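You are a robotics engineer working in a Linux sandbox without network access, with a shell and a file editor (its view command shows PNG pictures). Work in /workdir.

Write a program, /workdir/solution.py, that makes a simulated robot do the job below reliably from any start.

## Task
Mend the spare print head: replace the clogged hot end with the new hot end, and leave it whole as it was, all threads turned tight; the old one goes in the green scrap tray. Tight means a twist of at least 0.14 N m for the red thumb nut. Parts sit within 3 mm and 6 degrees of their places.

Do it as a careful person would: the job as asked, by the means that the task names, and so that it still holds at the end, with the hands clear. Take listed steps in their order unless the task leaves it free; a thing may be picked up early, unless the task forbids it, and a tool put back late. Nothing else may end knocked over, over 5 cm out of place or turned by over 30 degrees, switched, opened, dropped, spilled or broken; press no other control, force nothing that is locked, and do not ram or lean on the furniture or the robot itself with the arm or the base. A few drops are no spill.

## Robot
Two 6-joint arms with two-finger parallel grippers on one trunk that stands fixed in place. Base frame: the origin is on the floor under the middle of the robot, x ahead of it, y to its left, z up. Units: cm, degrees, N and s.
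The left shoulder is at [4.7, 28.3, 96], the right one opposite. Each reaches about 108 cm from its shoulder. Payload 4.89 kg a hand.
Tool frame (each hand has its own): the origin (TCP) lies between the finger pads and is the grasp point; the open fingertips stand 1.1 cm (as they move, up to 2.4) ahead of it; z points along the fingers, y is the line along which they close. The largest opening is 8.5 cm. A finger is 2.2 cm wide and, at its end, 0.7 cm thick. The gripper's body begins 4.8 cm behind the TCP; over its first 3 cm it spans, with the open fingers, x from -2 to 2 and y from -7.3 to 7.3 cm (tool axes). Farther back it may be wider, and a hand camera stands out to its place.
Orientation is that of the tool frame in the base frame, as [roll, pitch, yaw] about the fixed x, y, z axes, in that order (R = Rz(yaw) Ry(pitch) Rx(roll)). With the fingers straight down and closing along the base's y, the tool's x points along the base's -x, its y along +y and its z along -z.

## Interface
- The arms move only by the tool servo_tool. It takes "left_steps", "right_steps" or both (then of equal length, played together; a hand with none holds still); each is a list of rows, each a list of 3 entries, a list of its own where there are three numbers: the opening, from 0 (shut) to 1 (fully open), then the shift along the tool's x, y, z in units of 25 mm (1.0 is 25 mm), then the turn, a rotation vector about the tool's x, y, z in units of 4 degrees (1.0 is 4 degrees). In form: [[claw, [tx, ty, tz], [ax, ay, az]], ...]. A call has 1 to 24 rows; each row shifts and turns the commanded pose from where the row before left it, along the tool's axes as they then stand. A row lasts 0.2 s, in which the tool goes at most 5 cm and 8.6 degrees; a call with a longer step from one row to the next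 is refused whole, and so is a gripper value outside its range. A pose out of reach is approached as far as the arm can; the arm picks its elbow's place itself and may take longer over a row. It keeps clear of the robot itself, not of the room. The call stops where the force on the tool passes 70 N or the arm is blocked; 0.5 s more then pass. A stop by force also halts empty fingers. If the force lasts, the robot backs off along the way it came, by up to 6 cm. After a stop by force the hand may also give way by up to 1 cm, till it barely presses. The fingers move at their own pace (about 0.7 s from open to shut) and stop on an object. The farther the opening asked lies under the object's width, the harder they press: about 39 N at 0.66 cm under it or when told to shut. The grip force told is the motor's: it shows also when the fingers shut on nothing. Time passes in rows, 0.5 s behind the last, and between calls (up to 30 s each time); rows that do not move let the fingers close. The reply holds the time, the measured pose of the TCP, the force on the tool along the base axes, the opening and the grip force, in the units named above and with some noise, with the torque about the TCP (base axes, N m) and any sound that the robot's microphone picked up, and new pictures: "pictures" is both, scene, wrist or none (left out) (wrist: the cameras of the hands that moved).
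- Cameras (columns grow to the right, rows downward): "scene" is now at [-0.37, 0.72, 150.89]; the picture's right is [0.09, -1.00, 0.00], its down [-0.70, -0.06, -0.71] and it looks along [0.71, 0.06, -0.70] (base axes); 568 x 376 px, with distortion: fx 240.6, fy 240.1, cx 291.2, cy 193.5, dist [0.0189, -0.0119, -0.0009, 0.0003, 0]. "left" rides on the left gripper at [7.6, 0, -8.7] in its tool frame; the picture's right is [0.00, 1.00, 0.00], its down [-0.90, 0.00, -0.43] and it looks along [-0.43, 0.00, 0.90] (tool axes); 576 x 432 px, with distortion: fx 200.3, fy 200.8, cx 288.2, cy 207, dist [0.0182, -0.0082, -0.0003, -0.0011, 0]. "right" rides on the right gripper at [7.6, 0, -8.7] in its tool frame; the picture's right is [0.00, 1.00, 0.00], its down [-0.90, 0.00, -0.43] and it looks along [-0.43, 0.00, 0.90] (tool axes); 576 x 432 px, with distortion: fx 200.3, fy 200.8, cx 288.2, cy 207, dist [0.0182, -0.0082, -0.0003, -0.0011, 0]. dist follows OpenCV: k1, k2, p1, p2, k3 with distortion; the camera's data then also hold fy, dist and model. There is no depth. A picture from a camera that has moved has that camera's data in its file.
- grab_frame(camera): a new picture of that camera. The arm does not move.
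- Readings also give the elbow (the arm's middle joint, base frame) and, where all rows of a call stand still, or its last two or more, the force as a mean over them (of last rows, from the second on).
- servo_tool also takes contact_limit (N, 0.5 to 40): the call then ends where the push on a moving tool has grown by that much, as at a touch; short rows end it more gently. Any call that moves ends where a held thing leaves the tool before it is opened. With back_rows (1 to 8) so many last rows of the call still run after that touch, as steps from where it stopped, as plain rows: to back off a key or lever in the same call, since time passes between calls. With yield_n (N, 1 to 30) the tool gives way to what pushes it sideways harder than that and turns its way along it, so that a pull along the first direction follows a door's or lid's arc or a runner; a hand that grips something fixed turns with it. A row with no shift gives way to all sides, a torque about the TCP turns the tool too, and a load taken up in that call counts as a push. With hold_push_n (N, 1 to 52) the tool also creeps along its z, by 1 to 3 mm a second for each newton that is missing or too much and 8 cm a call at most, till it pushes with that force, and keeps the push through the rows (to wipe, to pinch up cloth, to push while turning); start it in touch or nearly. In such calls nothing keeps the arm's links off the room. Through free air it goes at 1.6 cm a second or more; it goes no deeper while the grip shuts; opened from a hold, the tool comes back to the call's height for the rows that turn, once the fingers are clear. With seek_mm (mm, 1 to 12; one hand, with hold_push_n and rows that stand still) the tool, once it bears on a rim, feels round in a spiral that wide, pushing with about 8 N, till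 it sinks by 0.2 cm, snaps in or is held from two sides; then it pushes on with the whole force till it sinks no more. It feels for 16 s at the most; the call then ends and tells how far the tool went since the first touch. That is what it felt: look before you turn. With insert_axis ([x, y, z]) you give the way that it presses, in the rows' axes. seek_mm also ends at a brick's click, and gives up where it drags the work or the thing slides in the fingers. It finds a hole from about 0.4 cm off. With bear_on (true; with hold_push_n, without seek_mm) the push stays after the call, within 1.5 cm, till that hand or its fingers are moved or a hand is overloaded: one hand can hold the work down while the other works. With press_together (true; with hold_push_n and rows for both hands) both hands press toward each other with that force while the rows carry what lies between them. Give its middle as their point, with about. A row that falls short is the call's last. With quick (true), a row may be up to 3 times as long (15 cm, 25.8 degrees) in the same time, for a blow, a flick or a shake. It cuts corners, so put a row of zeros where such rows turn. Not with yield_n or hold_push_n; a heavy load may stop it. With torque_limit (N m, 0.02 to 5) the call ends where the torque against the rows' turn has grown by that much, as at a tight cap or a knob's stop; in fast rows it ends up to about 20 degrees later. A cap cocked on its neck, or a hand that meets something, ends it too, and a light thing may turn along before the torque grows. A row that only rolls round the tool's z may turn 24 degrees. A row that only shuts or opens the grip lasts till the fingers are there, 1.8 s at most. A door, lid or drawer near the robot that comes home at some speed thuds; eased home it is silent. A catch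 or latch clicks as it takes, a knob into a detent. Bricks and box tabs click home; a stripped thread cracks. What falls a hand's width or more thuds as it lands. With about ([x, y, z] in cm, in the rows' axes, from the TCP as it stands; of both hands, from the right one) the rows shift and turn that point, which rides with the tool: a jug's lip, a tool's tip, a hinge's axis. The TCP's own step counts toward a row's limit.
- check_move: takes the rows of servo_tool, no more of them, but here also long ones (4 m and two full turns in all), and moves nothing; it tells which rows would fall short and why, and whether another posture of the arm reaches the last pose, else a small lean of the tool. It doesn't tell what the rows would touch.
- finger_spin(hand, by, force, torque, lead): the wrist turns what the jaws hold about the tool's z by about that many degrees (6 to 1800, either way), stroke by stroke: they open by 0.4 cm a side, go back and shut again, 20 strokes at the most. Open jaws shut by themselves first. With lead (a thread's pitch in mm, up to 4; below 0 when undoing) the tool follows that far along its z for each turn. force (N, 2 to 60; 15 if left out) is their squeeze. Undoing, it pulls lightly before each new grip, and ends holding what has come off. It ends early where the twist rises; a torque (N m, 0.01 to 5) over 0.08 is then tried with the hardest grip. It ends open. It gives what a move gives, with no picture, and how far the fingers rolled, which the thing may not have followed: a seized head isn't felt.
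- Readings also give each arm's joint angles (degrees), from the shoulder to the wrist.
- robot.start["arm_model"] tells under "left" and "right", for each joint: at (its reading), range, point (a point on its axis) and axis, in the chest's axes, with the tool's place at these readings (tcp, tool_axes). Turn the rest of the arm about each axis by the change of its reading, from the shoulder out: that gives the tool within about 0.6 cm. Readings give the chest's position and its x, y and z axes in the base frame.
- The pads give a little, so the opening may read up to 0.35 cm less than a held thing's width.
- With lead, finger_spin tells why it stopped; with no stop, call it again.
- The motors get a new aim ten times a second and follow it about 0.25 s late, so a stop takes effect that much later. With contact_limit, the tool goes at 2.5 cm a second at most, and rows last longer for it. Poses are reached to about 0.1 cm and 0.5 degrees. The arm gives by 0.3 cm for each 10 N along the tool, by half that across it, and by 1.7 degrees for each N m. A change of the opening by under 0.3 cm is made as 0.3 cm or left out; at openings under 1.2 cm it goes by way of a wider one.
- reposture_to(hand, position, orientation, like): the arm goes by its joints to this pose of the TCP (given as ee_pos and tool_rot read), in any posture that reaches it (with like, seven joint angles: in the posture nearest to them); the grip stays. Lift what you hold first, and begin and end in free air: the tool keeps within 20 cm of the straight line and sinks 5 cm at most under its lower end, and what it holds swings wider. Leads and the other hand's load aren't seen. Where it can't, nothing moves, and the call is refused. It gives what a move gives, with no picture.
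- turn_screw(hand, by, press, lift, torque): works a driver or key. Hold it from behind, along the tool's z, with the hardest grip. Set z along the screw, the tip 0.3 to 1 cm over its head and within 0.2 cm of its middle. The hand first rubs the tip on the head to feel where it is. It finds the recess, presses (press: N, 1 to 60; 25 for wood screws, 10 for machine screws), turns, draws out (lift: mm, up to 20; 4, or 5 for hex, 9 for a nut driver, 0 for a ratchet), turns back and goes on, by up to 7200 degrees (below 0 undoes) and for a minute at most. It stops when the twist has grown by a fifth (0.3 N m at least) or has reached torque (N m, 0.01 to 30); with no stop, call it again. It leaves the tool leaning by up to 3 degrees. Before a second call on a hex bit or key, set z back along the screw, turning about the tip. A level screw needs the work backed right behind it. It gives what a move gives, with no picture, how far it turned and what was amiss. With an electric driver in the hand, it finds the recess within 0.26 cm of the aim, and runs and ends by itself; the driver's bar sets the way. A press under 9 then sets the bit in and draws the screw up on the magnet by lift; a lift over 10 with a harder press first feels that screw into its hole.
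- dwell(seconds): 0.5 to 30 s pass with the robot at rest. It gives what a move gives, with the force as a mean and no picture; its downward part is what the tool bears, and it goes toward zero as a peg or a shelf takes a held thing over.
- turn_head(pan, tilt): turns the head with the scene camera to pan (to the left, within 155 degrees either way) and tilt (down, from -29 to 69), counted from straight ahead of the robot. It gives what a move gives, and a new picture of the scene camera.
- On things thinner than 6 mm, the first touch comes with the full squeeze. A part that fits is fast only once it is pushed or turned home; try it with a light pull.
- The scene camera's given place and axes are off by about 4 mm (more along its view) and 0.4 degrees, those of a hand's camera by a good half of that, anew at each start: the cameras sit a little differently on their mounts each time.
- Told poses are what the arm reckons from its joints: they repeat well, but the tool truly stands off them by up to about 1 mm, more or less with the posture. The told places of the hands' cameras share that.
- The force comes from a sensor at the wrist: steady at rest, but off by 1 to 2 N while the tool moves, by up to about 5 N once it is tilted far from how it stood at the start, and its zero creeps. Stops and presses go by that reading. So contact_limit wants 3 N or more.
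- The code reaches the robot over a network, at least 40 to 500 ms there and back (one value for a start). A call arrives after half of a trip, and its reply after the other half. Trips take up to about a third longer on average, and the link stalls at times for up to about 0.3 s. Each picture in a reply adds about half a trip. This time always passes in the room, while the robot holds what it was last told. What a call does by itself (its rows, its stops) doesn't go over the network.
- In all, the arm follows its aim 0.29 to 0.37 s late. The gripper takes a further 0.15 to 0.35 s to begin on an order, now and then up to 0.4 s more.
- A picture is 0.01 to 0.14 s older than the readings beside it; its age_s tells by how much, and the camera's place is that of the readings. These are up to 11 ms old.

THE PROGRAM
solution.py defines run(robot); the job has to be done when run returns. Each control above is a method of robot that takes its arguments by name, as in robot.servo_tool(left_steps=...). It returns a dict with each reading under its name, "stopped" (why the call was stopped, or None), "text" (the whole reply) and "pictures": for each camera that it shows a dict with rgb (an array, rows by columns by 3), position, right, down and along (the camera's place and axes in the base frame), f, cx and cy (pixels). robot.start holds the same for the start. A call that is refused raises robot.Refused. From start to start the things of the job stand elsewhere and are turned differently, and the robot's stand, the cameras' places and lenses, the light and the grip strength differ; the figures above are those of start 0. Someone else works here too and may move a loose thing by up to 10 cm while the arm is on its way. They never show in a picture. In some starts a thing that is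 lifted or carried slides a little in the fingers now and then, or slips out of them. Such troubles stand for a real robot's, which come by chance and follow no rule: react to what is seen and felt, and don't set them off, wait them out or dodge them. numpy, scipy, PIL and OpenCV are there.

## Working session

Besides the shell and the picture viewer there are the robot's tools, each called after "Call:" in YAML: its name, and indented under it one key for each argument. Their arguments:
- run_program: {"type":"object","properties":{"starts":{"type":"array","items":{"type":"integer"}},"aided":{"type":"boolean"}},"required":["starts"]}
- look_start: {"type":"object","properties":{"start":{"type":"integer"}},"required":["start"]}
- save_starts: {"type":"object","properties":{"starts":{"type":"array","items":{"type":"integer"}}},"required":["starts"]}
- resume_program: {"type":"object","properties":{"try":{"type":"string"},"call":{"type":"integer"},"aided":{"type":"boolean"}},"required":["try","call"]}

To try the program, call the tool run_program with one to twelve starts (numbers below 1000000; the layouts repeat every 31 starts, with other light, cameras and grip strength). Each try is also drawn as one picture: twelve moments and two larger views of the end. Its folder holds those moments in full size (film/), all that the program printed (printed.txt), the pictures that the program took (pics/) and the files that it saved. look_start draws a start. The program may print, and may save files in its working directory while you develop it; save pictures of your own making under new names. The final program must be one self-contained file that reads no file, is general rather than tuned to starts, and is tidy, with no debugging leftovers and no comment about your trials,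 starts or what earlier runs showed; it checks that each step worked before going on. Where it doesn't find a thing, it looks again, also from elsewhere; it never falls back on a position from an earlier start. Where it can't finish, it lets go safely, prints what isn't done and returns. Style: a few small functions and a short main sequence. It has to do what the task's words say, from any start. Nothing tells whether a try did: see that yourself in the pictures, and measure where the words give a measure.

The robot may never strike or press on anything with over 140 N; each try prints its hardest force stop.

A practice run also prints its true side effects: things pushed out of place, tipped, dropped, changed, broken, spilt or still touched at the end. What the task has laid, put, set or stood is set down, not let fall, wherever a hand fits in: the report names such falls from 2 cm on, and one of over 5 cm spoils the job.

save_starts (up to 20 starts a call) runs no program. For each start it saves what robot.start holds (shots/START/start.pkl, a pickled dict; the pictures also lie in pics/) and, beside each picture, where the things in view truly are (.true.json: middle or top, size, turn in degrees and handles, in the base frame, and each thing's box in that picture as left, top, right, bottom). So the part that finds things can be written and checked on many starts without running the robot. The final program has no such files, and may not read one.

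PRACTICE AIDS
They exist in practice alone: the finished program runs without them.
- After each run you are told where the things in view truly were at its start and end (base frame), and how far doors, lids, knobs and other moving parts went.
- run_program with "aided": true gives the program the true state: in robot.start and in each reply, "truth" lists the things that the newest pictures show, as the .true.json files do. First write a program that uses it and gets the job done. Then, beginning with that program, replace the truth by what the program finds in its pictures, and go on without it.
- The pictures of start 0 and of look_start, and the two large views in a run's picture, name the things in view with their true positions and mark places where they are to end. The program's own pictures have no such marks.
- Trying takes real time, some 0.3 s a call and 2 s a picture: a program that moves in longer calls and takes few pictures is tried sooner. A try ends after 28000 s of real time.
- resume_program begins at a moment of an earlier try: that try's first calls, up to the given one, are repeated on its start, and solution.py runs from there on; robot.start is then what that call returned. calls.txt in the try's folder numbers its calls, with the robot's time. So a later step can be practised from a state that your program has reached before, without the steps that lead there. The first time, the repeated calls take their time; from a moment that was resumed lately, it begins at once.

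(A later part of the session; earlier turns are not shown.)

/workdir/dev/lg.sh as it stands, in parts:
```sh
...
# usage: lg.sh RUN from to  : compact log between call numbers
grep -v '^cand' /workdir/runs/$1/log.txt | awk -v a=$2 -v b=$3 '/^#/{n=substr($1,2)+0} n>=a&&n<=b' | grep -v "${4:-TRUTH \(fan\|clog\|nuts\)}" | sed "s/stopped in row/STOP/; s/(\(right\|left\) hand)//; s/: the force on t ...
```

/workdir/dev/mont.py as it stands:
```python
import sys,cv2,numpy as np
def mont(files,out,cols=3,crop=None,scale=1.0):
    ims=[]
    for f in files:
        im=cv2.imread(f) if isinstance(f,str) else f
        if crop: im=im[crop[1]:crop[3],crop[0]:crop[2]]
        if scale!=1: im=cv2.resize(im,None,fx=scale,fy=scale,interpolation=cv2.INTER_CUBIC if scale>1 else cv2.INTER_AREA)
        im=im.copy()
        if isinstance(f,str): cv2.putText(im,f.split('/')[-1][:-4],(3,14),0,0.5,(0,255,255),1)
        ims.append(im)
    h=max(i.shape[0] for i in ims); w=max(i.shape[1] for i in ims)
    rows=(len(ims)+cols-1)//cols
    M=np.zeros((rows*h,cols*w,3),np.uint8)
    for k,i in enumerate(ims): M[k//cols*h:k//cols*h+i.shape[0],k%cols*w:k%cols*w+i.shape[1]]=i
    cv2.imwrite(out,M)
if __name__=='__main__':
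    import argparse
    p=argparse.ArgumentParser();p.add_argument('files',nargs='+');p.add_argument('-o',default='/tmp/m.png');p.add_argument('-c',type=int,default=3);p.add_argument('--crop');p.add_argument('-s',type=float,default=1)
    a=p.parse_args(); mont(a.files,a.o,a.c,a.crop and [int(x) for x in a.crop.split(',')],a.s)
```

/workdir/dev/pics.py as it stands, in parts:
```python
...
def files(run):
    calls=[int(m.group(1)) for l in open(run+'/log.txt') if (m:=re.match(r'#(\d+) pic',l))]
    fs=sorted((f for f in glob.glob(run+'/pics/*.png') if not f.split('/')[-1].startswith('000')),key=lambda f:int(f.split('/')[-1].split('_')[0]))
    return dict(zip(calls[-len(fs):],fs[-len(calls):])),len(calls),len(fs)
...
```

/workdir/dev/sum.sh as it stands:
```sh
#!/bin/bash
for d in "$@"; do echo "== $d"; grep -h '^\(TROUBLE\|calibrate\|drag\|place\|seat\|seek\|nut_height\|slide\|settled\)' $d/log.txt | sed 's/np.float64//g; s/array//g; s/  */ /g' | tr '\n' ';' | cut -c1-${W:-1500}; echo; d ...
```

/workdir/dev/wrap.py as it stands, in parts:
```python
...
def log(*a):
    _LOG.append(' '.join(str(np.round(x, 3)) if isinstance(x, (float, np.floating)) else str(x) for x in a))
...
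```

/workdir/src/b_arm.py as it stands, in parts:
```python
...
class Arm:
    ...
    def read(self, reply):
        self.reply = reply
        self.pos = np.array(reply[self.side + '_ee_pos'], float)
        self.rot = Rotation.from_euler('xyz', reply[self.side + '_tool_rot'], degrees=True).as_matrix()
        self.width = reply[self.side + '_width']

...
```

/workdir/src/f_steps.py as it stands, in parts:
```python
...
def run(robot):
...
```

Call:
run_program:
  starts: [32,33,34,35,37,38,39,41,42,43,47,52]
  aided: true

```text
start 32: the program ran to its end; ended at 764 s after 354 calls; force stops 0; side effects: none; picture: runs/024_start32/film.png
truly, at the start (base frame, cm): spare print head middle [76.8, 1.1, 83.0], turned -38.0 degrees; new hot end middle [92.1, -16.0, 81.1], turned 43.0 degrees; fan shroud middle [78.1, 0.1, 83.6], turned -38.0 degrees; red thumb nut middle [75.9, -2.7, 85.7], turned -38.0 degrees; red thumb nut middle [80.3, 2.9, 85.7], turned -38.0 degrees; clogged hot end middle [78.6, -0.3, 83.0], turned -38.0 degrees; green scrap tray top [65.1, 14.8, 80.4], turned -45.0 degrees; cross screwdriver middle [66.5, 49.5, 92.5], turned 39.0 degrees; green scrap tray middle [65.1, 14.8, 81.1], turned -45.0 degrees; red spare gear middle [74.2, 29.7, 80.7], turned -5.0 degrees; blue spare gear middle [80.6, 28.3, 80.7], turned -25.0 degrees; yellow spare gear middle [81.3, 21.9, 80.7], turned -45.0 degrees; wiping cloth middle [49.1, 65.8, 91.3], its own corners [[32.0, 66.0, 91.3], [48.1, 49.2, 91.4], [65.2, 65.4, 91.3], [49.1, 82.2, 91.3]], 100% lying open
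truly, at the end (base frame, cm): spare print head middle [77.1, 0.9, 83.0], turned -35.0 degrees; new hot end middle [78.9, -0.4, 83.0], turned -36.0 degrees; fan shroud middle [78.4, 0.0, 83.6], turned 145.0 degrees; red thumb nut middle [76.4, -3.0, 85.7], turned 11.0 degrees; red thumb nut middle [80.5, 2.9, 85.7], turned 11.0 degrees; clogged hot end middle [65.4, 14.6, 81.5], turned -45.0 degrees; green scrap tray top [65.1, 14.8, 80.4], turned -45.0 degrees; cross screwdriver middle [66.5, 49.5, 92.5], turned 39.0 degrees; wiping cloth middle [49.1, 65.8, 91.3], its own corners [[32.0, 66.0, 91.3], [48.1, 49.2, 91.4], [65.2, 65.4, 91.3], [49.1, 82.2, 91.3]], 100% lying open
truly, parts that move: dryer heat dial turns from 0 (shut) to 240 (open) degrees: 0 at the start, 0 to 0 on the way, 0 at the end; dryer start button slides from 0 (shut) to 2 (open) mm: -0 at the start, -0 to -0 on the way, -0 at the end
put on: the fan shroud is not seen between the fingers
calls 354 time 764.1 cpu 20

start 33: the program ran to its end; ended at 661 s after 315 calls; force stops 0; side effects: none; picture: runs/024_start33/film.png
truly, at the start (base frame, cm): spare print head middle [81.2, 6.0, 83.0], turned -43.0 degrees; new hot end middle [79.8, -8.0, 81.1], turned -108.0 degrees; fan shroud middle [82.4, 4.9, 83.6], turned -43.0 degrees; red thumb nut middle [80.0, 2.2, 85.7], turned -43.0 degrees; red thumb nut middle [84.9, 7.5, 85.7], turned -43.0 degrees; clogged hot end middle [82.9, 4.5, 83.0], turned -43.0 degrees; green scrap tray top [61.5, 18.4, 80.4], turned -45.0 degrees; cross screwdriver middle [62.9, 53.0, 92.5], turned 39.0 degrees; green scrap tray middle [61.5, 18.4, 81.1], turned -45.0 degrees; red spare gear middle [70.7, 33.2, 80.7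], turned -5.0 degrees; blue spare gear middle [77.1, 31.8, 80.7], turned -25.0 degrees; yellow spare gear middle [77.8, 25.5, 80.7], turned -45.0 degrees; yellow filament offcut middle [77.9, 36.9, 80.1], turned -37.0 degrees; dryer heat dial middle [88.8, 28.7, 84.2], turned to 0.0 degrees (shut 0.0, open 240.0); printed case lid middle [85.9, 19.4, 80.8], turned -41.0 degrees; dryer start button middle [93.9, 24.6, 84.5], slid to -0.0 (shut 0.0, open 0.2)
truly, at the end (base frame, cm): spare print head middle [81.5, 6.0, 83.0], turned -39.0 degrees; new hot end middle [83.2, 4.6, 83.0], turned -39.0 degrees; fan shroud middle [82.7, 5.0, 83.6], turned -39.0 degrees; red thumb nut middle [80.5, 2.2, 85.7], turned 40.0 degrees; red thumb nut middle [85.0, 7.8, 85.7], turned 34.0 degrees; clogged hot end middle [62.0, 18.1, 81.5], turned -45.0 degrees; green scrap tray top [61.5, 18.4, 80.4], turned -45.0 degrees; cross screwdriver middle [62.9, 53.0, 92.5], turned 39.0 degrees; wiping cloth middle [45.5, 69.3, 91.3], its own corners [[28.5, 69.5, 91.3], [44.6, 52.7, 91.4], [61.7, 68.9, 91.3], [45.6, 85.7, 91.3]], 100% lying open; green scrap tray middle [61.5, 18.4, 81.1], turned -45.0 degrees; red spare gear middle [70.7, 33.2, 80.7], turned -5.0 degrees
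truly, parts that move: dryer heat dial turns from 0 (shut) to 240 (open) degrees: 0 at the start, 0 to 0 on the way, 0 at the end; dryer start button slides from 0 (shut) to 2 (open) mm: -0 at the start, -0 to -0 on the way, -0 at the end
calls 315 time 660.8 cpu 16

start 34: the program ran to its end; ended at 102 s after 64 calls; force stops 0; side effects: none; picture: runs/024_start34/film.png
truly, at the start (base frame, cm): spare print head middle [81.0, -7.6, 83.0], turned -17.0 degrees; new hot end middle [89.3, 2.8, 81.1], turned -87.0 degrees; fan shroud middle [82.6, -8.1, 83.6], turned -17.0 degrees; red thumb nut middle [81.5, -11.5, 85.7], turned -17.0 degrees; red thumb nut middle [83.6, -4.6, 85.7], turned -17.0 degrees; green scrap tray top [72.1, 7.8, 80.4], turned -45.0 degrees; green scrap tray middle [72.1, 7.8, 81.1], turned -45.0 degrees; cross screwdriver middle [73.5, 42.5, 92.5], turned 39.0 degrees; red spare gear middle [81.3, 22.7, 80.7], turned -5.0 degrees
truly, at the end (base frame, cm): spare print head middle [81.0, -7.6, 83.0], turned -17.0 degrees; new hot end middle [89.3, 2.8, 81.1], turned -87.0 degrees; fan shroud middle [82.6, -8.1, 83.6], turned -17.0 degrees; red thumb nut middle [81.5, -11.5, 85.7], turned -17.0 degrees; red thumb nut middle [83.6, -4.6, 85.7], turned -17.0 degrees; clogged hot end middle [83.1, -8.2, 83.0], turned -17.0 degrees; green scrap tray top [72.1, 7.8, 80.4], turned -45.0 degrees; wiping cloth middle [56.1, 58.7, 91.3], its own corners [[39.0, 58.9, 91.3], [55.2, 42.1, 91.4], [72.3, 58.3, 91.3], [56.2, 75.1, 91.3]], 100% lying open; cross screwdriver middle [73.5, 42.5, 92.5], turned 39.0 degrees
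truly, parts that move: dryer heat dial turns from 0 (shut) to 240 (open) degrees: 0 at the start, 0 to 0 on the way, 0 at the end; dryer start button slides from 0 (shut) to 2 (open) mm: -0 at the start, -0 to -0 on the way, -0 at the end
fetch: there is no free place for the new hot end
fetch: there is no free place for the new hot end
fetch: there is no free place for the new hot end
fetch: there is no free place for the new hot end
fetch: there is no free place for the new hot end
Not done: ['fetch', 'take_off', 'take_off', 'take_off', 'scrap', 'put_on', 'put_on', 'screw_on', 'screw_on']
calls 64 time 101.7 cpu 10

start 35: the program ran to its end; ended at 757 s after 361 calls; force stops 0; side effects: none; picture: runs/024_start35/film.png
truly, at the start (base frame, cm): spare print head middle [81.5, 10.6, 83.0], turned 20.0 degrees; new hot end middle [74.0, 0.9, 81.1], turned -46.0 degrees; fan shroud middle [83.1, 11.1, 83.6], turned 20.0 degrees; red thumb nut middle [84.3, 7.7, 85.7], turned 20.0 degrees; red thumb nut middle [81.9, 14.5, 85.7], turned 20.0 degrees; clogged hot end middle [83.6, 11.3, 83.0], turned 20.0 degrees; green scrap tray top [65.1, 21.9, 80.4], turned -45.0 degrees; green scrap tray middle [65.1, 21.9, 81.1], turned -45.0 degrees; cross screwdriver middle [66.5, 56.6, 92.5], turned 39.0 degrees; red spare gear middle [74.2, 36.8, 80.7], turned -5.0 degrees
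truly, at the end (base frame, cm): spare print head middle [81.2, 10.6, 83.0], turned 26.0 degrees; new hot end middle [83.1, 11.6, 83.0], turned 26.0 degrees; fan shroud middle [82.6, 11.3, 83.6], turned 27.0 degrees; red thumb nut middle [84.2, 8.1, 85.7], turned -19.0 degrees; red thumb nut middle [81.1, 14.6, 85.7], turned -25.0 degrees; clogged hot end middle [65.4, 21.7, 81.5], turned -45.0 degrees; green scrap tray top [65.1, 21.9, 80.4], turned -45.0 degrees; cross screwdriver middle [66.5, 56.6, 92.5], turned 39.0 degrees; green scrap tray middle [65.1, 21.9, 81.1], turned -45.0 degrees; wiping cloth middle [49.1, 72.8, 91.3], its own corners [[32.0, 73.1, 91.3], [48.1, 56.3, 91.4], [65.2, 72.4, 91.3], [49.1, 89.2, 91.3]], 100% lying open
truly, parts that move: dryer start button slides from 0 (shut) to 2 (open) mm: -0 at the start, -0 to -0 on the way, -0 at the end; dryer heat dial turns from 0 (shut) to 240 (open) degrees: 0 at the start, 0 to 0 on the way, 0 at the end
put on: the print head is not where it was
put on: the fan shroud is not seen between the fingers
calls 361 time 756.6 cpu 20

start 37: the program ran to its end; ended at 1110 s after 460 calls; force stops 0; side effects: none; picture: runs/024_start37/film.png
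truly, at the start (base frame, cm): spare print head middle [79.1, -8.0, 83.0], turned -16.0 degrees; new hot end middle [94.2, -12.1, 81.1], turned -6.0 degrees; fan shroud middle [80.7, -8.5, 83.6], turned -16.0 degrees; red thumb nut middle [79.8, -11.9, 85.7], turned -16.0 degrees; red thumb nut middle [81.7, -5.0, 85.7], turned -16.0 degrees; clogged hot end middle [81.3, -8.6, 83.0], turned -16.0 degrees; green scrap tray top [65.1, 7.8, 80.4], turned -45.0 degrees; cross screwdriver middle [66.5, 42.4, 92.5], turned 39.0 degrees; green scrap tray middle [65.1, 7.8, 81.1], turned -45.0 degrees; red spare gear middle [74.2, 22.6, 80.7], turned -5.0 degrees; blue spare gear middle [80.6, 21.2, 80.7], turned -25.0 degrees; yellow filament offcut middle [81.4, 26.3, 80.1], turned -37.0 degrees; yellow spare gear middle [81.3, 14.8, 80.7], turned -45.0 degrees; wiping cloth middle [49.1, 58.7, 91.3], its own corners [[32.0, 58.9, 91.3], [48.1, 42.1, 91.4], [65.2, 58.3, 91.3], [49.1, 75.1, 91.3]], 100% lying open
truly, at the end (base frame, cm): spare print head middle [79.1, -8.1, 83.0], turned -14.0 degrees; new hot end middle [81.3, -18.9, 81.1], turned -15.0 degrees; fan shroud middle [91.1, -19.4, 82.0], turned -16.0 degrees; red thumb nut middle [66.0, -6.0, 81.1], turned 37.0 degrees; red thumb nut middle [82.2, 3.2, 81.1], turned 41.0 degrees; clogged hot end middle [65.5, 7.6, 81.5], turned -45.0 degrees; green scrap tray top [65.1, 7.8, 80.4], turned -45.0 degrees; cross screwdriver middle [66.5, 42.4, 92.5], turned 39.0 degrees; wiping cloth middle [49.1, 58.7, 91.3], its own corners [[32.0, 58.9, 91.3], [48.1, 42.1, 91.4], [65.2, 58.3, 91.3], [49.1, 75.1, 91.3]], 100% lying open
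truly, parts that move: dryer start button slides from 0 (shut) to 2 (open) mm: -0 at the start, -0 to -0 on the way, -0 at the end; dryer heat dial turns from 0 (shut) to 240 (open) degrees: 0 at the start, 0 to 0 on the way, 0 at the end
scrap: the clogged hot end was not found
scrap: the clogged hot end was not found
scrap: the clogged hot end was not found
scrap: the clogged hot end was not found
scrap: the clogged hot end was not found
Not done: ['scrap', 'put_on', 'put_on', 'screw_on', 'screw_on']
calls 460 time 1109.6 cpu 105

start 38: the program ran to its end; ended at 761 s after 365 calls; force stops 0; side effects: none; picture: runs/024_start38/film.png
truly, at the start (base frame, cm): spare print head middle [81.9, -8.1, 83.0], turned -49.0 degrees; new hot end middle [98.6, -16.9, 81.1], turned 180.0 degrees; fan shroud middle [83.0, -9.4, 83.6], turned -49.0 degrees; red thumb nut middle [80.3, -11.7, 85.7], turned -49.0 degrees; red thumb nut middle [85.7, -7.0, 85.7], turned -49.0 degrees; clogged hot end middle [83.4, -9.8, 83.0], turned -49.0 degrees; green scrap tray top [68.6, 4.3, 80.4], turned -45.0 degrees; cross screwdriver middle [70.0, 38.9, 92.5], turned 39.0 degrees; green scrap tray middle [68.6, 4.3, 81.1], turned -45.0 degrees; red spare gear middle [77.8, 19.1, 80.7], turned -5.0 degrees; blue spare gear middle [84.1, 17.7, 80.7], turned -25.0 degrees; yellow spare gear middle [84.8, 11.3, 80.7], turned -45.0 degrees; wiping cloth middle [52.6, 55.2, 91.3], its own corners [[35.5, 55.4, 91.3], [51.6, 38.6, 91.4], [68.8, 54.8, 91.3], [52.6, 71.6, 91.3]], 100% lying open
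truly, at the end (base frame, cm): spare print head middle [81.8, -8.3, 83.0], turned -47.0 degrees; new hot end middle [93.2, -30.2, 81.1], turned 180.0 degrees; fan shroud middle [91.3, -19.4, 82.0], turned -56.0 degrees; red thumb nut middle [80.4, -19.9, 81.1], turned 17.0 degrees; red thumb nut middle [75.4, -15.4, 81.1], turned 17.0 degrees; clogged hot end middle [68.9, 3.9, 81.5], turned -45.0 degrees; green scrap tray top [68.6, 4.3, 80.4], turned -45.0 degrees; wiping cloth middle [52.6, 55.2, 91.3], its own corners [[35.5, 55.4, 91.3], [51.6, 38.6, 91.4], [68.8, 54.8, 91.3], [52.6, 71.6, 91.3]], 100% lying open; cross screwdriver middle [70.0, 38.9, 92.5], turned 39.0 degrees
truly, parts that move: dryer start button slides from 0 (shut) to 2 (open) mm: -0 at the start, -0 to -0 on the way, -0 at the end; dryer heat dial turns from 0 (shut) to 240 (open) degrees: 0 at the start, 0 to 0 on the way, 0 at the end
scrap: the clogged hot end was not found
scrap: the clogged hot end was not found
scrap: the clogged hot end was not found
scrap: the clogged hot end was not found
scrap: the clogged hot end was not found
Not done: ['scrap', 'put_on', 'put_on', 'screw_on', 'screw_on']
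calls 365 time 761.2 cpu 70

start 39: the program ran to its end; ended at 708 s after 340 calls; force stops 0; side effects: none; picture: runs/024_start39/film.png
truly, at the start (base frame, cm): spare print head middle [85.3, -8.0, 83.0], turned -40.0 degrees; new hot end middle [95.2, -21.9, 81.1], turned -6.0 degrees; fan shroud middle [86.5, -9.1, 83.6], turned -40.0 degrees; red thumb nut middle [84.2, -11.8, 85.7], turned -40.0 degrees; red thumb nut middle [88.8, -6.3, 85.7], turned -40.0 degrees; clogged hot end middle [87.0, -9.4, 83.0], turned -40.0 degrees; green scrap tray top [65.1, 7.8, 80.4], turned -45.0 degrees; cross screwdriver middle [66.5, 42.4, 92.5], turned 39.0 degrees; red spare gear middle [74.2, 22.6, 80.7], turned -5.0 degrees; green scrap tray middle [65.1, 7.8, 81.1], turned -45.0 degrees; blue spare gear middle [80.6, 21.2, 80.7], turned -25.0 degrees; yellow filament offcut middle [81.4, 26.3, 80.1], turned -37.0 degrees; yellow spare gear middle [81.3, 14.8, 80.7], turned -45.0 degrees; wiping cloth middle [49.1, 58.7, 91.3], its own corners [[32.0, 58.9, 91.3], [48.1, 42.1, 91.4], [65.2, 58.3, 91.3], [49.1, 75.1, 91.3]], 100% lying open; dryer heat dial middle [92.4, 18.1, 84.2], turned to 0.0 degrees (shut 0.0, open 240.0); printed case lid middle [89.4, 8.8, 80.8], turned -41.0 degrees
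truly, at the end (base frame, cm): spare print head middle [83.5, -9.0, 83.0], turned -40.0 degrees; new hot end middle [85.2, -10.4, 83.0], turned -40.0 degrees; fan shroud middle [84.7, -10.2, 83.6], turned -40.0 degrees; red thumb nut middle [82.4, -12.9, 85.7], turned 3.0 degrees; red thumb nut middle [87.0, -7.3, 85.7], turned 3.0 degrees; clogged hot end middle [65.5, 7.3, 81.5], turned -45.0 degrees; green scrap tray top [65.1, 7.8, 80.4], turned -45.0 degrees; cross screwdriver middle [66.5, 42.4, 92.5], turned 39.0 degrees; wiping cloth middle [49.1, 58.7, 91.3], its own corners [[32.0, 58.9, 91.3], [48.1, 42.1, 91.4], [65.2, 58.3, 91.3], [49.1, 75.1, 91.3]], 100% lying open
truly, parts that move: dryer heat dial turns from 0 (shut) to 240 (open) degrees: 0 at the start, 0 to 0 on the way, 0 at the end; dryer start button slides from 0 (shut) to 2 (open) mm: -0 at the start, -0 to -0 on the way, -0 at the end
calls 340 time 708.4 cpu 18

start 41: the program ran to its end; ended at 758 s after 361 calls; force stops 0; side effects: none; picture: runs/024_start41/film.png
truly, at the start (base frame, cm): spare print head middle [81.9, -2.2, 83.0], turned -49.0 degrees; new hot end middle [93.8, -12.4, 81.1], turned -4.0 degrees; fan shroud middle [82.9, -3.5, 83.6], turned -49.0 degrees; red thumb nut middle [80.2, -5.8, 85.7], turned -49.0 degrees; red thumb nut middle [85.7, -1.1, 85.7], turned -49.0 degrees; clogged hot end middle [83.3, -3.9, 83.0], turned -49.0 degrees; green scrap tray top [68.6, 11.3, 80.4], turned -45.0 degrees; cross screwdriver middle [70.0, 46.0, 92.5], turned 39.0 degrees; green scrap tray middle [68.6, 11.3, 81.1], turned -45.0 degrees; red spare gear middle [77.8, 26.2, 80.7], turned -5.0 degrees; blue spare gear middle [84.1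, 24.8, 80.7], turned -25.0 degrees; yellow spare gear middle [84.8, 18.4, 80.7], turned -45.0 degrees; yellow filament offcut middle [85.0, 29.9, 80.1], turned -37.0 degrees; wiping cloth middle [52.6, 62.3, 91.3], its own corners [[35.5, 62.5, 91.3], [51.6, 45.7, 91.4], [68.8, 61.9, 91.3], [52.6, 78.7, 91.3]], 100% lying open
truly, at the end (base frame, cm): spare print head middle [80.5, -3.0, 83.0], turned -46.0 degrees; new hot end middle [82.1, -4.5, 83.0], turned -46.0 degrees; fan shroud middle [81.7, -4.1, 83.6], turned -46.0 degrees; red thumb nut middle [79.0, -6.6, 85.7], turned -3.0 degrees; red thumb nut middle [84.2, -1.6, 85.7], turned -3.0 degrees; clogged hot end middle [68.9, 11.0, 81.5], turned -45.0 degrees; green scrap tray top [68.6, 11.3, 80.4], turned -45.0 degrees; cross screwdriver middle [70.0, 46.0, 92.5], turned 39.0 degrees; wiping cloth middle [52.6, 62.3, 91.3], its own corners [[35.5, 62.5, 91.3], [51.6, 45.7, 91.4], [68.8, 61.9, 91.3], [52.6, 78.7, 91.3]], 100% lying open
truly, parts that move: dryer start button slides from 0 (shut) to 2 (open) mm: -0 at the start, -0 to -0 on the way, -0 at the end; dryer heat dial turns from 0 (shut) to 240 (open) degrees: 0 at the start, 0 to 0 on the way, 0 at the end
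fetch: there is no free place for the new hot end
put on: the new hot end slipped out of the fingers
calls 361 time 758.2 cpu 22

start 42: the program ran to its end; ended at 129 s after 74 calls; force stops 0; side effects: none; picture: runs/024_start42/film.png
truly, at the start (base frame, cm): spare print head middle [84.4, -4.3, 83.0], turned -48.0 degrees; new hot end middle [92.9, -15.0, 81.1], turned 45.0 degrees; fan shroud middle [85.5, -5.5, 83.6], turned -48.0 degrees; red thumb nut middle [82.8, -7.9, 85.7], turned -48.0 degrees; red thumb nut middle [88.2, -3.1, 85.7], turned -48.0 degrees; clogged hot end middle [85.9, -6.0, 83.0], turned -48.0 degrees; green scrap tray top [75.7, 11.3, 80.4], turned -45.0 degrees; cross screwdriver middle [77.1, 46.0, 92.5], turned 39.0 degrees; green scrap tray middle [75.7, 11.3, 81.1], turned -45.0 degrees; red spare gear middle [84.8, 26.2, 80.7], turned -5.0 degrees; blue spare gear middle [91.2, 24.8, 80.7], turned -25.0 degrees; wiping cloth middle [59.6, 62.3, 91.3], its own corners [[42.6, 62.5, 91.3], [58.7, 45.7, 91.4], [75.8, 61.9, 91.3], [59.7, 78.7, 91.3]], 100% lying open; yellow filament offcut middle [92.0, 29.9, 80.1], turned -37.0 degrees; yellow spare gear middle [91.9, 18.4, 80.7], turned -45.0 degrees
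truly, at the end (base frame, cm): spare print head middle [82.1, -5.3, 83.0], turned -48.0 degrees; new hot end middle [92.9, -15.0, 81.1], turned 45.0 degrees; fan shroud middle [83.2, -6.6, 83.6], turned -48.0 degrees; red thumb nut middle [80.5, -9.0, 85.7], turned -48.0 degrees; red thumb nut middle [85.8, -4.2, 85.7], turned -48.0 degrees; clogged hot end middle [83.5, -7.0, 83.0], turned -48.0 degrees; green scrap tray top [75.7, 11.3, 80.4], turned -45.0 degrees; wiping cloth middle [59.6, 62.3, 91.3], its own corners [[42.6, 62.5, 91.3], [58.7, 45.7, 91.4], [75.8, 61.9, 91.3], [59.7, 78.7, 91.3]], 100% lying open; cross screwdriver middle [77.1, 46.0, 92.5], turned 39.0 degrees
truly, parts that move: dryer start button slides from 0 (shut) to 2 (open) mm: -0 at the start, -0 to -0 on the way, -0 at the end; dryer heat dial turns from 0 (shut) to 240 (open) degrees: 0 at the start, 0 to 0 on the way, 0 at the end
fetch: there is no free place for the new hot end
fetch: there is no free place for the new hot end
fetch: there is no free place for the new hot end
fetch: there is no free place for the new hot end
fetch: there is no free place for the new hot end
Not done: ['fetch', 'take_off', 'take_off', 'take_off', 'scrap', 'put_on', 'put_on', 'screw_on', 'screw_on']
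calls 74 time 129.3 cpu 10

start 43: the program ran to its end; ended at 660 s after 296 calls; force stops 0; side effects: none; picture: runs/024_start43/film.png
truly, at the start (base frame, cm): spare print head middle [82.1, -5.5, 83.0], turned -27.0 degrees; new hot end middle [97.2, -9.6, 81.1], turned -47.0 degrees; fan shroud middle [83.6, -6.3, 83.6], turned -27.0 degrees; red thumb nut middle [82.0, -9.5, 85.7], turned -27.0 degrees; red thumb nut middle [85.3, -3.1, 85.7], turned -27.0 degrees; clogged hot end middle [84.1, -6.6, 83.0], turned -27.0 degrees; green scrap tray top [72.1, 7.8, 80.4], turned -45.0 degrees; green scrap tray middle [72.1, 7.8, 81.1], turned -45.0 degrees; cross screwdriver middle [73.5, 42.5, 92.5], turned 39.0 degrees; red spare gear middle [81.3, 22.7, 80.7], turned -5.0 degrees
truly, at the end (base frame, cm): spare print head middle [82.1, -5.5, 83.0], turned -26.0 degrees; new hot end middle [84.1, -6.5, 83.0], turned -26.0 degrees; fan shroud middle [90.5, -16.1, 82.0], turned -88.0 degrees; red thumb nut middle [93.3, -25.7, 81.1], turned -81.0 degrees; red thumb nut middle [81.9, -15.2, 81.1], turned 20.0 degrees; clogged hot end middle [72.6, 7.5, 81.5], turned -45.0 degrees; green scrap tray top [72.1, 7.8, 80.4], turned -45.0 degrees; wiping cloth middle [56.1, 58.7, 91.3], its own corners [[39.0, 58.9, 91.3], [55.2, 42.1, 91.4], [72.3, 58.3, 91.3], [56.2, 75.1, 91.3]], 100% lying open; cross screwdriver middle [73.5, 42.5, 92.5], turned 39.0 degrees
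truly, parts that move: dryer heat dial turns from 0 (shut) to 240 (open) degrees: 0 at the start, 0 to 0 on the way, 0 at the end; dryer start button slides from 0 (shut) to 2 (open) mm: -0 at the start, -0 to -0 on the way, -0 at the end
put on: the fan shroud is not seen between the fingers
put on: the fan shroud is not seen between the fingers
put on: the fan shroud is not seen between the fingers
put on: the fan shroud is not seen between the fingers
put on: the fan shroud is not seen between the fingers
withdraw: the fan shroud slipped out of the fingers
Not done: ['put_on', 'screw_on', 'screw_on']
calls 296 time 659.6 cpu 22

start 47: the program ran to its end; ended at 719 s after 347 calls; force stops 0; side effects: none; picture: runs/024_start47/film.png
truly, at the start (base frame, cm): spare print head middle [76.3, 3.3, 83.0], turned -38.0 degrees; new hot end middle [66.6, -5.2, 81.1], turned 137.0 degrees; fan shroud middle [77.6, 2.3, 83.6], turned -38.0 degrees; red thumb nut middle [75.3, -0.5, 85.7], turned -38.0 degrees; red thumb nut middle [79.8, 5.2, 85.7], turned -38.0 degrees; clogged hot end middle [78.0, 2.0, 83.0], turned -38.0 degrees; green scrap tray top [61.5, 11.3, 80.4], turned -45.0 degrees; cross screwdriver middle [62.9, 46.0, 92.5], turned 39.0 degrees; red spare gear middle [70.7, 26.2, 80.7], turned -5.0 degrees; wiping cloth middle [45.5, 62.2, 91.3], its own corners [[28.5, 62.5, 91.3], [44.6, 45.6, 91.4], [61.7, 61.8, 91.3], [45.6, 78.6, 91.3]], 100% lying open; blue spare gear middle [77.1, 24.7, 80.7], turned -25.0 degrees; yellow spare gear middle [77.8, 18.4, 80.7], turned -45.0 degrees; green scrap tray middle [61.5, 11.3, 81.1], turned -45.0 degrees; M6 brass nut middle [74.8, 73.4, 99.8], turned 3.0 degrees; dryer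 heat dial middle [88.8, 21.7, 84.2], turned to 0.0 degrees (shut 0.0, open 240.0); dryer lid middle [98.7, 37.9, 92.0], turned to -0.0 degrees (shut 0.0, open 92.0)
truly, at the end (base frame, cm): spare print head middle [76.5, 3.4, 83.0], turned -34.0 degrees; new hot end middle [78.4, 2.1, 83.0], turned -34.0 degrees; fan shroud middle [77.9, 2.5, 83.6], turned 146.0 degrees; red thumb nut middle [75.9, -0.5, 85.7], turned 46.0 degrees; red thumb nut middle [79.9, 5.5, 85.7], turned 45.0 degrees; clogged hot end middle [62.0, 11.1, 81.5], turned -45.0 degrees; green scrap tray top [61.5, 11.3, 80.4], turned -45.0 degrees; cross screwdriver middle [62.9, 46.0, 92.5], turned 39.0 degrees; wiping cloth middle [45.5, 62.2, 91.3], its own corners [[28.5, 62.5, 91.3], [44.6, 45.6, 91.4], [61.7, 61.8, 91.3], [45.6, 78.6, 91.3]], 100% lying open
truly, parts that move: dryer heat dial turns from 0 (shut) to 240 (open) degrees: 0 at the start, 0 to 0 on the way, 0 at the end; dryer lid turns from 0 (shut) to 92 (open) degrees: -0 at the start, -0 to -0 on the way, -0 at the end; dryer start button slides from 0 (shut) to 2 (open) mm: -0 at the start, -0 to -0 on the way, -0 at the end
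put on: the fan shroud is not seen between the fingers
screw on: the fingers did not shut on the thumb nut
calls 347 time 718.7 cpu 18

start 52: the program ran to its end; ended at 716 s after 339 calls; force stops 0; side effects: none; picture: runs/024_start52/film.png
truly, at the start (base frame, cm): spare print head middle [81.1, -19.3, 83.0], turned -7.0 degrees; new hot end middle [79.0, -1.4, 81.1], turned 124.0 degrees; fan shroud middle [82.8, -19.5, 83.6], turned -7.0 degrees; red thumb nut middle [82.3, -23.0, 85.7], turned -7.0 degrees; red thumb nut middle [83.2, -15.9, 85.7], turned -7.0 degrees; clogged hot end middle [83.4, -19.6, 83.0], turned -7.0 degrees; green scrap tray top [61.5, 4.3, 80.4], turned -45.0 degrees; green scrap tray middle [61.5, 4.3, 81.1], turned -45.0 degrees; cross screwdriver middle [62.9, 38.9, 92.5], turned 39.0 degrees; red spare gear middle [70.7, 19.1, 80.7], turned -5.0 degrees; yellow spare gear middle [77.8, 11.3, 80.7], turned -45.0 degrees; blue spare gear middle [77.1, 17.7, 80.7], turned -25.0 degrees; yellow filament offcut middle [77.9, 22.8, 80.1], turned -37.0 degrees; dryer heat dial middle [88.8, 14.6, 84.2], turned to 0.0 degrees (shut 0.0, open 240.0); printed case lid middle [85.9, 5.3, 80.8], turned -41.0 degrees
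truly, at the end (base frame, cm): spare print head middle [81.2, -19.2, 83.0], turned -15.0 degrees; new hot end middle [83.4, -19.8, 83.0], turned -14.0 degrees; fan shroud middle [82.8, -19.7, 83.6], turned -15.0 degrees; red thumb nut middle [81.9, -23.1, 85.7], turned 69.0 degrees; red thumb nut middle [83.7, -16.1, 85.7], turned 66.0 degrees; clogged hot end middle [61.7, 3.9, 81.5], turned -45.0 degrees; green scrap tray top [61.5, 4.3, 80.4], turned -45.0 degrees; cross screwdriver middle [62.9, 38.9, 92.5], turned 39.0 degrees; wiping cloth middle [45.5, 55.2, 91.3], its own corners [[28.4, 55.4, 91.3], [44.6, 38.6, 91.4], [61.7, 54.8, 91.3], [45.6, 71.6, 91.3]], 100% lying open; top drawer middle [51.3, 58.4, 77.9], slid to 0.0 (shut 0.0, open 44.5)
truly, parts that move: dryer heat dial turns from 0 (shut) to 240 (open) degrees: 0 at the start, 0 to 0 on the way, 0 at the end; top drawer slides from 0 (shut) to 445 (open) mm: 0 at the start, 0 to 0 on the way, 0 at the end; dryer start button slides from 0 (shut) to 2 (open) mm: -0 at the start, -0 to -0 on the way, -0 at the end
screw on: the fingers did not shut on the thumb nut
calls 339 time 716.2 cpu 18
```

```bash
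cd /workdir && for s in 32 35 41 43 47 52; do echo "== $s"; grep -n 'TROUBLE' runs/024_start$s/log.txt | cut -c1-100; grep -h '^\(slide\|seek\|push\)' runs/024_start$s/log.txt | sed 's/  */ /g' | tr '\n' ';' | cut -c1-600; echo; done; for s in 34 42 41; do echo == $s; grep -h '^place' runs/024_start$s/log.txt | head -4; done
```

```text
== 32
374:TROUBLE the fan shroud is not seen between the fingers
slide new hot end [-0.02 -0.01 0. ];slide fan shroud [0.11 0.06 0. ];slide thumb nut [0.03 0.06 0. ];slide thumb nut [ 0.01 -0.01 0. ];

== 35
368:TROUBLE the print head is not where it was
414:TROUBLE the fan shroud is not seen between the fingers
slide new hot end [ 0.12 -0.07 -0. ];slide fan shroud [-0.03 -0.15 -0. ];slide thumb nut [ 0.1 -0.13 -0. ];slide thumb nut [ 0.01 -0.11 -0. ];

== 41
73:TROUBLE there is no free place for the new hot end
386:TROUBLE the new hot end slipped out of the fingers
slide new hot end [-0.04 0.02 -0. ];slide fan shroud [-0.05 0.02 -0. ];slide thumb nut [ 0.03 -0.02 -0. ];seek thumb nut [-0.35 0.06 -0.15];slide thumb nut [ 0.01 0.02 -0. ];

== 43
361:TROUBLE the fan shroud is not seen between the fingers
402:TROUBLE the fan shroud is not seen between the fingers
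444:TROUBLE the fan shroud is not seen between the fingers
487:TROUBLE the fan shroud is not seen between the fingers
529:TROUBLE the fan shroud is not seen between the fingers
533:TROUBLE the fan shroud slipped out of the fingers
slide new hot end [ 0.1 0.01 -0. ];

== 47
370:TROUBLE the fan shroud is not seen between the fingers
438:TROUBLE the fingers did not shut on the thumb nut
slide new hot end [ 0.08 -0.1 0. ];slide fan shroud [0.17 0.02 0. ];slide thumb nut [ 0.02 -0.06 -0. ];slide thumb nut [ 0.04 -0.04 0. ];

== 52
409:TROUBLE the fingers did not shut on the thumb nut
slide new hot end [-0.06 0.03 -0. ];slide fan shroud [-0.04 0.01 0. ];slide thumb nut [-0. -0.05 -0. ];slide thumb nut [ 0.03 -0.05 -0. ];

== 34
place fan shroud [ 90.97 -18.85  80.  ] 144.707 1.919
place new hot end [82.57 -8.05 80.  ] -85.0 0.0
place fan shroud [ 90.97 -18.85  80.  ] 144.707 1.919
place new hot end [82.57 -8.05 80.  ] -85.0 0.0
== 42
place fan shroud [83.17 -6.62 80.01] 165.549 0.0
place new hot end [83.17 -6.62 80.01] 405.0 0.0
place fan shroud [83.17 -6.62 80.01] 165.549 0.0
place new hot end [83.17 -6.62 80.01] 405.0 0.0
== 41
place fan shroud [ 87.86 -17.84  80.03] 47.494 1.918
place new hot end [81.86 -4.04 80.03] 355.0 0.0
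place fan shroud [ 86.96 -17.24  80.03] 47.494 1.68
place new hot end [67.76  0.46 80.03] 355.0 0.3
```

```bash
cd /workdir && n=$(grep -n 'TROUBLE' runs/024_start32/log.txt | head -1 | cut -d: -f1); sed -n "$((n-16)),$((n+40))p" runs/024_start32/log.txt | grep -v '^cand' | sed 's/np.float64//g; s/array//g; s/  */ /g' | cut -c1-170
```

```text
#197 t421.5 r n1 [78.2, -0.08, 84.93] [-179.9, -0.1, -36.1] j6 -123.0 w 3.15 F [0.8, -0.3, -0.6] Mz 0.01 
#198 t422.9 r n3 [78.18, -0.09, 90.51] [-179.9, -0.1, -36.1] j6 -123.0 w 3.15 F [0.5, -0.4, -0.9] Mz -0.01 
STEP put_on fan shroud
#199 t424.6 r n1 [75.82, 1.65, 91.4] [179.8, 0.2, -35.3] j6 -122.1 w 8.52 F [0.6, -0.5, -0.9] Mz -0.01 
#200 pic right
inspect print head [ 78.3 -0.14 79.95 -35.66] [0.99, 0.99, 0.99, 0.98]
#201 t428.1 r n9 [88.97, -7.22, 91.46] [-178.8, 1.4, -119.1] j6 -46.8 w 8.52 F [0.3, 0.0, -0.8] Mz -0.01 
#202 pic right
inspect fan shroud [ 87.91 -9.78 79.95 -29.2 ] [0.99, 0.98, 0.97, 0.98]
#203 t430.4 r n1 [87.93, -9.75, 90.64] [-179.7, 0.1, -119.1] j6 -48.2 w 5.85 F [0.7, -0.1, -1.1] Mz -0.01 
#204 t434.4 r n16 {'contact_limit': 3.5} [87.96, -9.74, 85.32] [-179.7, 0.1, -119.1] j6 -48.2 w 5.85 F [0.5, -0.1, -0.9] Mz 0.0 
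#205 t436.7 r n1 [87.93, -9.74, 85.32] [180.0, -0.1, -119.1] j6 -48.2 w 3.99 F [0.4, 0.0, -1.0] Mz 0.0 
#206 pic right
grip_error fan shroud None [0.97, 0.98, 0.98, 0.57]
TROUBLE the fan shroud is not seen between the fingers
STEP put_on fan shroud
#207 t438.5 r n4 [87.98, -9.72, 92.61] [180.0, 0.0, -119.1] j6 -48.2 w 3.99 F [0.8, -0.1, -1.5] Mz -0.03 
 TRUTH fan shroud ((87.9, -9.7, 82.0), -29.0, 0) -> ((88.0, -9.7, 89.3), -29.0, 0)
#208 t441.2 r n9 [76.85, 2.46, 106.04] [-179.2, 0.2, -69.5] j6 -87.7 w 3.99 F [0.9, -0.5, -1.6] Mz -0.01 
 TRUTH fan shroud ((88.0, -9.7, 89.3), -29.0, 0) -> ((76.9, 2.5, 102.7), 21.0, 1)
#209 pic right
#210 t443.4 r n6 [79.9, 0.46, 105.94] [-179.9, 2.9, -158.8] j6 -0.3 w 3.99 F [0.3, 0.4, -1.7] Mz -0.01 
 TRUTH fan shroud ((76.9, 2.5, 102.7), 21.0, 1) -> ((80.0, 0.5, 102.6), -69.0, 3)
#211 pic right
 TRUTH fan shroud ((80.0, 0.5, 102.6), -69.0, 3) -> ((80.1, 0.5, 102.6), -69.0, 3)
#212 t445.5 r n5 [79.39, -2.95, 105.93] [179.9, 0.1, 111.1] j6 87.7 w 3.99 F [0.5, 0.0, -1.2] Mz -0.01 
 TRUTH fan shroud ((80.1, 0.5, 102.6), -69.0, 3) -> ((79.4, -2.9, 102.6), -159.0, 0)
#213 pic right
place fan shroud [87. -9.74 79.95] 110.842 0.959
#214 t449.0 r n12 [86.93, -9.78, 92.63] [179.7, -0.1, -159.5] j6 -7.7 w 3.99 F [0.4, -0.2, -1.6] Mz 0.01 
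 TRUTH fan shroud ((79.4, -2.9, 102.6), -159.0, 0) -> ((86.9, -9.7, 89.3), -69.0, 0)
#215 t452.8 r n15 {'contact_limit': 3.5} [86.91, -9.8, 86.15] [179.8, -0.1, -159.6] j6 -7.7 w 3.99 F [0.9, -0.5, -0.8] Mz 0.0 
 TRUTH fan shroud ((86.9, -9.7, 89.3), -69.0, 0) -> ((86.9, -9.8, 82.8), -69.0, 0)
#216 t455.8 r n14 {'contact_limit': 3.5} [86.92, -9.76, 85.34] [-179.8, -0.1, -159.5] j6 -7.5 w 3.99 F [1.2, -0.1, -0.4] Mz -0.01 stopped in row 12 (right hand): the forc
 TRUTH fan shroud ((86.9, -9.8, 82.8), -69.0, 0) -> ((86.9, -9.7, 82.0), -69.0, 0)
set_down True 0.01
#217 t457.4 r n1 [86.92, -9.76, 85.34] [-179.8, -0.1, -159.5] j6 -7.5 w 5.67 F [1.1, -0.2, -0.8] Mz -0.01 
#218 t458.8 r n3 [86.95, -9.74, 90.55] [-179.8, -0.1, -159.6] j6 -7.5 w 5.67 F [0.6, -0.5, -1.5] Mz -0.02 
#219 t461.8 r n10 [75.82, 1.53, 91.43] [-179.9, 0.0, -35.4] j6 -122.0 w 8.49 F [1.1, -0.5, -1.3] Mz 0.0 
#220 pic right
inspect print head [ 78.28 -0.11 79.95 -35.71] [0.99, 0.99, 0.98, 0.99]
#221 t465.9 r n13 [89.37, -11.26, 91.38] [179.4, 0.5, 150.7] j6 40.8 w 8.49 F [0.9, 0.1, -1.3] Mz -0.01 
#222 pic right
inspect fan shroud [ 86.93 -9.77 79.95 110.34] [0.98, 0.99, 0.97, 0.98]
#223 t468.1 r n4 [89.44, -8.86, 91.47] [-179.9, 2.1, -160.0] j6 -7.0 w 8.49 F [0.6, -0.4, -1.2] Mz 0.0 
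#224 pic right
inspect fan shroud [ 86.92 -9.76 79.95 110.28] [0.97, 0.98, 0.98, 0.98]
#225 t470.4 r n1 [86.92, -9.74, 90.59] [180.0, 0.0, -159.5] j6 -7.6 w 5.79 F [1.0, 0.0, -1.0] Mz 0.0 
#226 t474.2 r n15 {'contact_limit': 3.5} [86.88, -9.71, 85.29] [180.0, 0.0, -159.6] j6 -7.5 w 5.79 F [0.6, -0.5, -0.9] Mz 0.0 
#227 t476.3 r n1 [86.87, -9.7, 85.3] [180.0, 0.0, -159.6] j6 -7.5 w 3.99 F [0.9, -0.3, -0.8] Mz 0.0 
#228 pic right
grip_error fan shroud (([-0.07, -0.07, -0. ]), (-0.08148810762480707)) [0.98, 0.98, 0.96, 0.89]
```

```bash
cd /workdir && grep -h '^grip_error fan' runs/024_start*/log.txt | sed 's/np.float64//g; s/array//g; s/  */ /g; s/grip_error fan shroud//' | sed -E 's/([0-9]\.[0-9]{2})[0-9]+/\1/g' | cut -c1-100 | paste - - ; python - <<'E'
import sys,re; sys.path.insert(0,'dev'); import pics,subprocess
fs=[]
for s in (32,43,47,33):
    r='runs/024_start%d'%s; m,_,_=pics.files(r); L=open(r+'/log.txt').read().split('\n')
    i=next(i for i,l in enumerate(L) if l.startswith('grip_error fan'))
    n=int(re.match(r'#(\d+) pic',L[i-1]).group(1)); fs.append(m[n])
subprocess.run(['python','dev/mont.py']+fs+['-c','2'])
E
```

```text
 None [0.97, 0.98, 0.98, 0.57]	 (([-0.07, -0.07, -0. ]), (-0.08)) [0.98, 0.98, 0.96, 0.89]
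 (([ 0.04, -0.01, 0. ]), (-0.15)) [0.98, 0.4, 0.95, 0.88]	 (([-0. , -0.01, 0. ]), (-0.01)) [0.97, 0.96, 0.97, 0.94]
 (([ 0.06, -0.11, 0. ]), (-0.06)) [0.46, 0.99, 0.98, 0.87]	 (([ 0.02, 0.15, -0. ]), (0.21)) [0.98, 0.97, 0.98, 0.87]
 (([-0.01, 0.11, -0. ]), (0.44)) [0.97, 0.98, 0.96, 0.93]	 None [0.38, 0.99, 0.97, 0.71]
 (([0.05, 0.13, 0. ]), (0.10)) [0.98, 0.97, 0.97, 0.95]	 (([ 0.01, -0.03, -0. ]), (0.15)) [0.98, 0.33, 0.92, 0.95]
 (([ 0.03, 0.04, -0. ]), (-0.04)) [0.97, 0.96, 0.98, 0.87]	 (([-0.06, 0.07, 0. ]), (-0.13)) [0.47, 0.98, 0.98, 0.91]
 (([ 0.03, -0.02, 0. ]), (0.02)) [0.98, 0.98, 0.99, 0.93]	 (([-0.02, 0. , 0. ]), (-0.01)) [0.42, 0.99, 0.99, 0.9]
 None [0.97, 0.96, 0.73, 0.95]	 None [0.97, 0.97, 0.74, 0.95]
 None [0.97, 0.97, 0.75, 0.94]	 None [0.97, 0.97, 0.73, 0.95]
 None [0.97, 0.97, 0.74, 0.96]	 (([-0. , 0.06, -0. ]), (-0.27)) [0.98, 0.96, 0.96, 0.96]
 None [0.46, 0.97, 0.98, 0.67]	 (([-0.09, 0.02, -0. ]), (0.14)) [0.97, 0.98, 0.97, 0.96]
 (([0.08, 0.04, 0. ]), (0.02)) [0.97, 0.4, 0.8, 0.94]	 (([-0.04, 0.07, -0. ]), (-0.13)) [0.96, 0.96, 0.97, 0.88]
 (([-0.08, 0.08, 0. ]), (-0.12)) [0.38, 0.98, 0.97, 0.92]	
```

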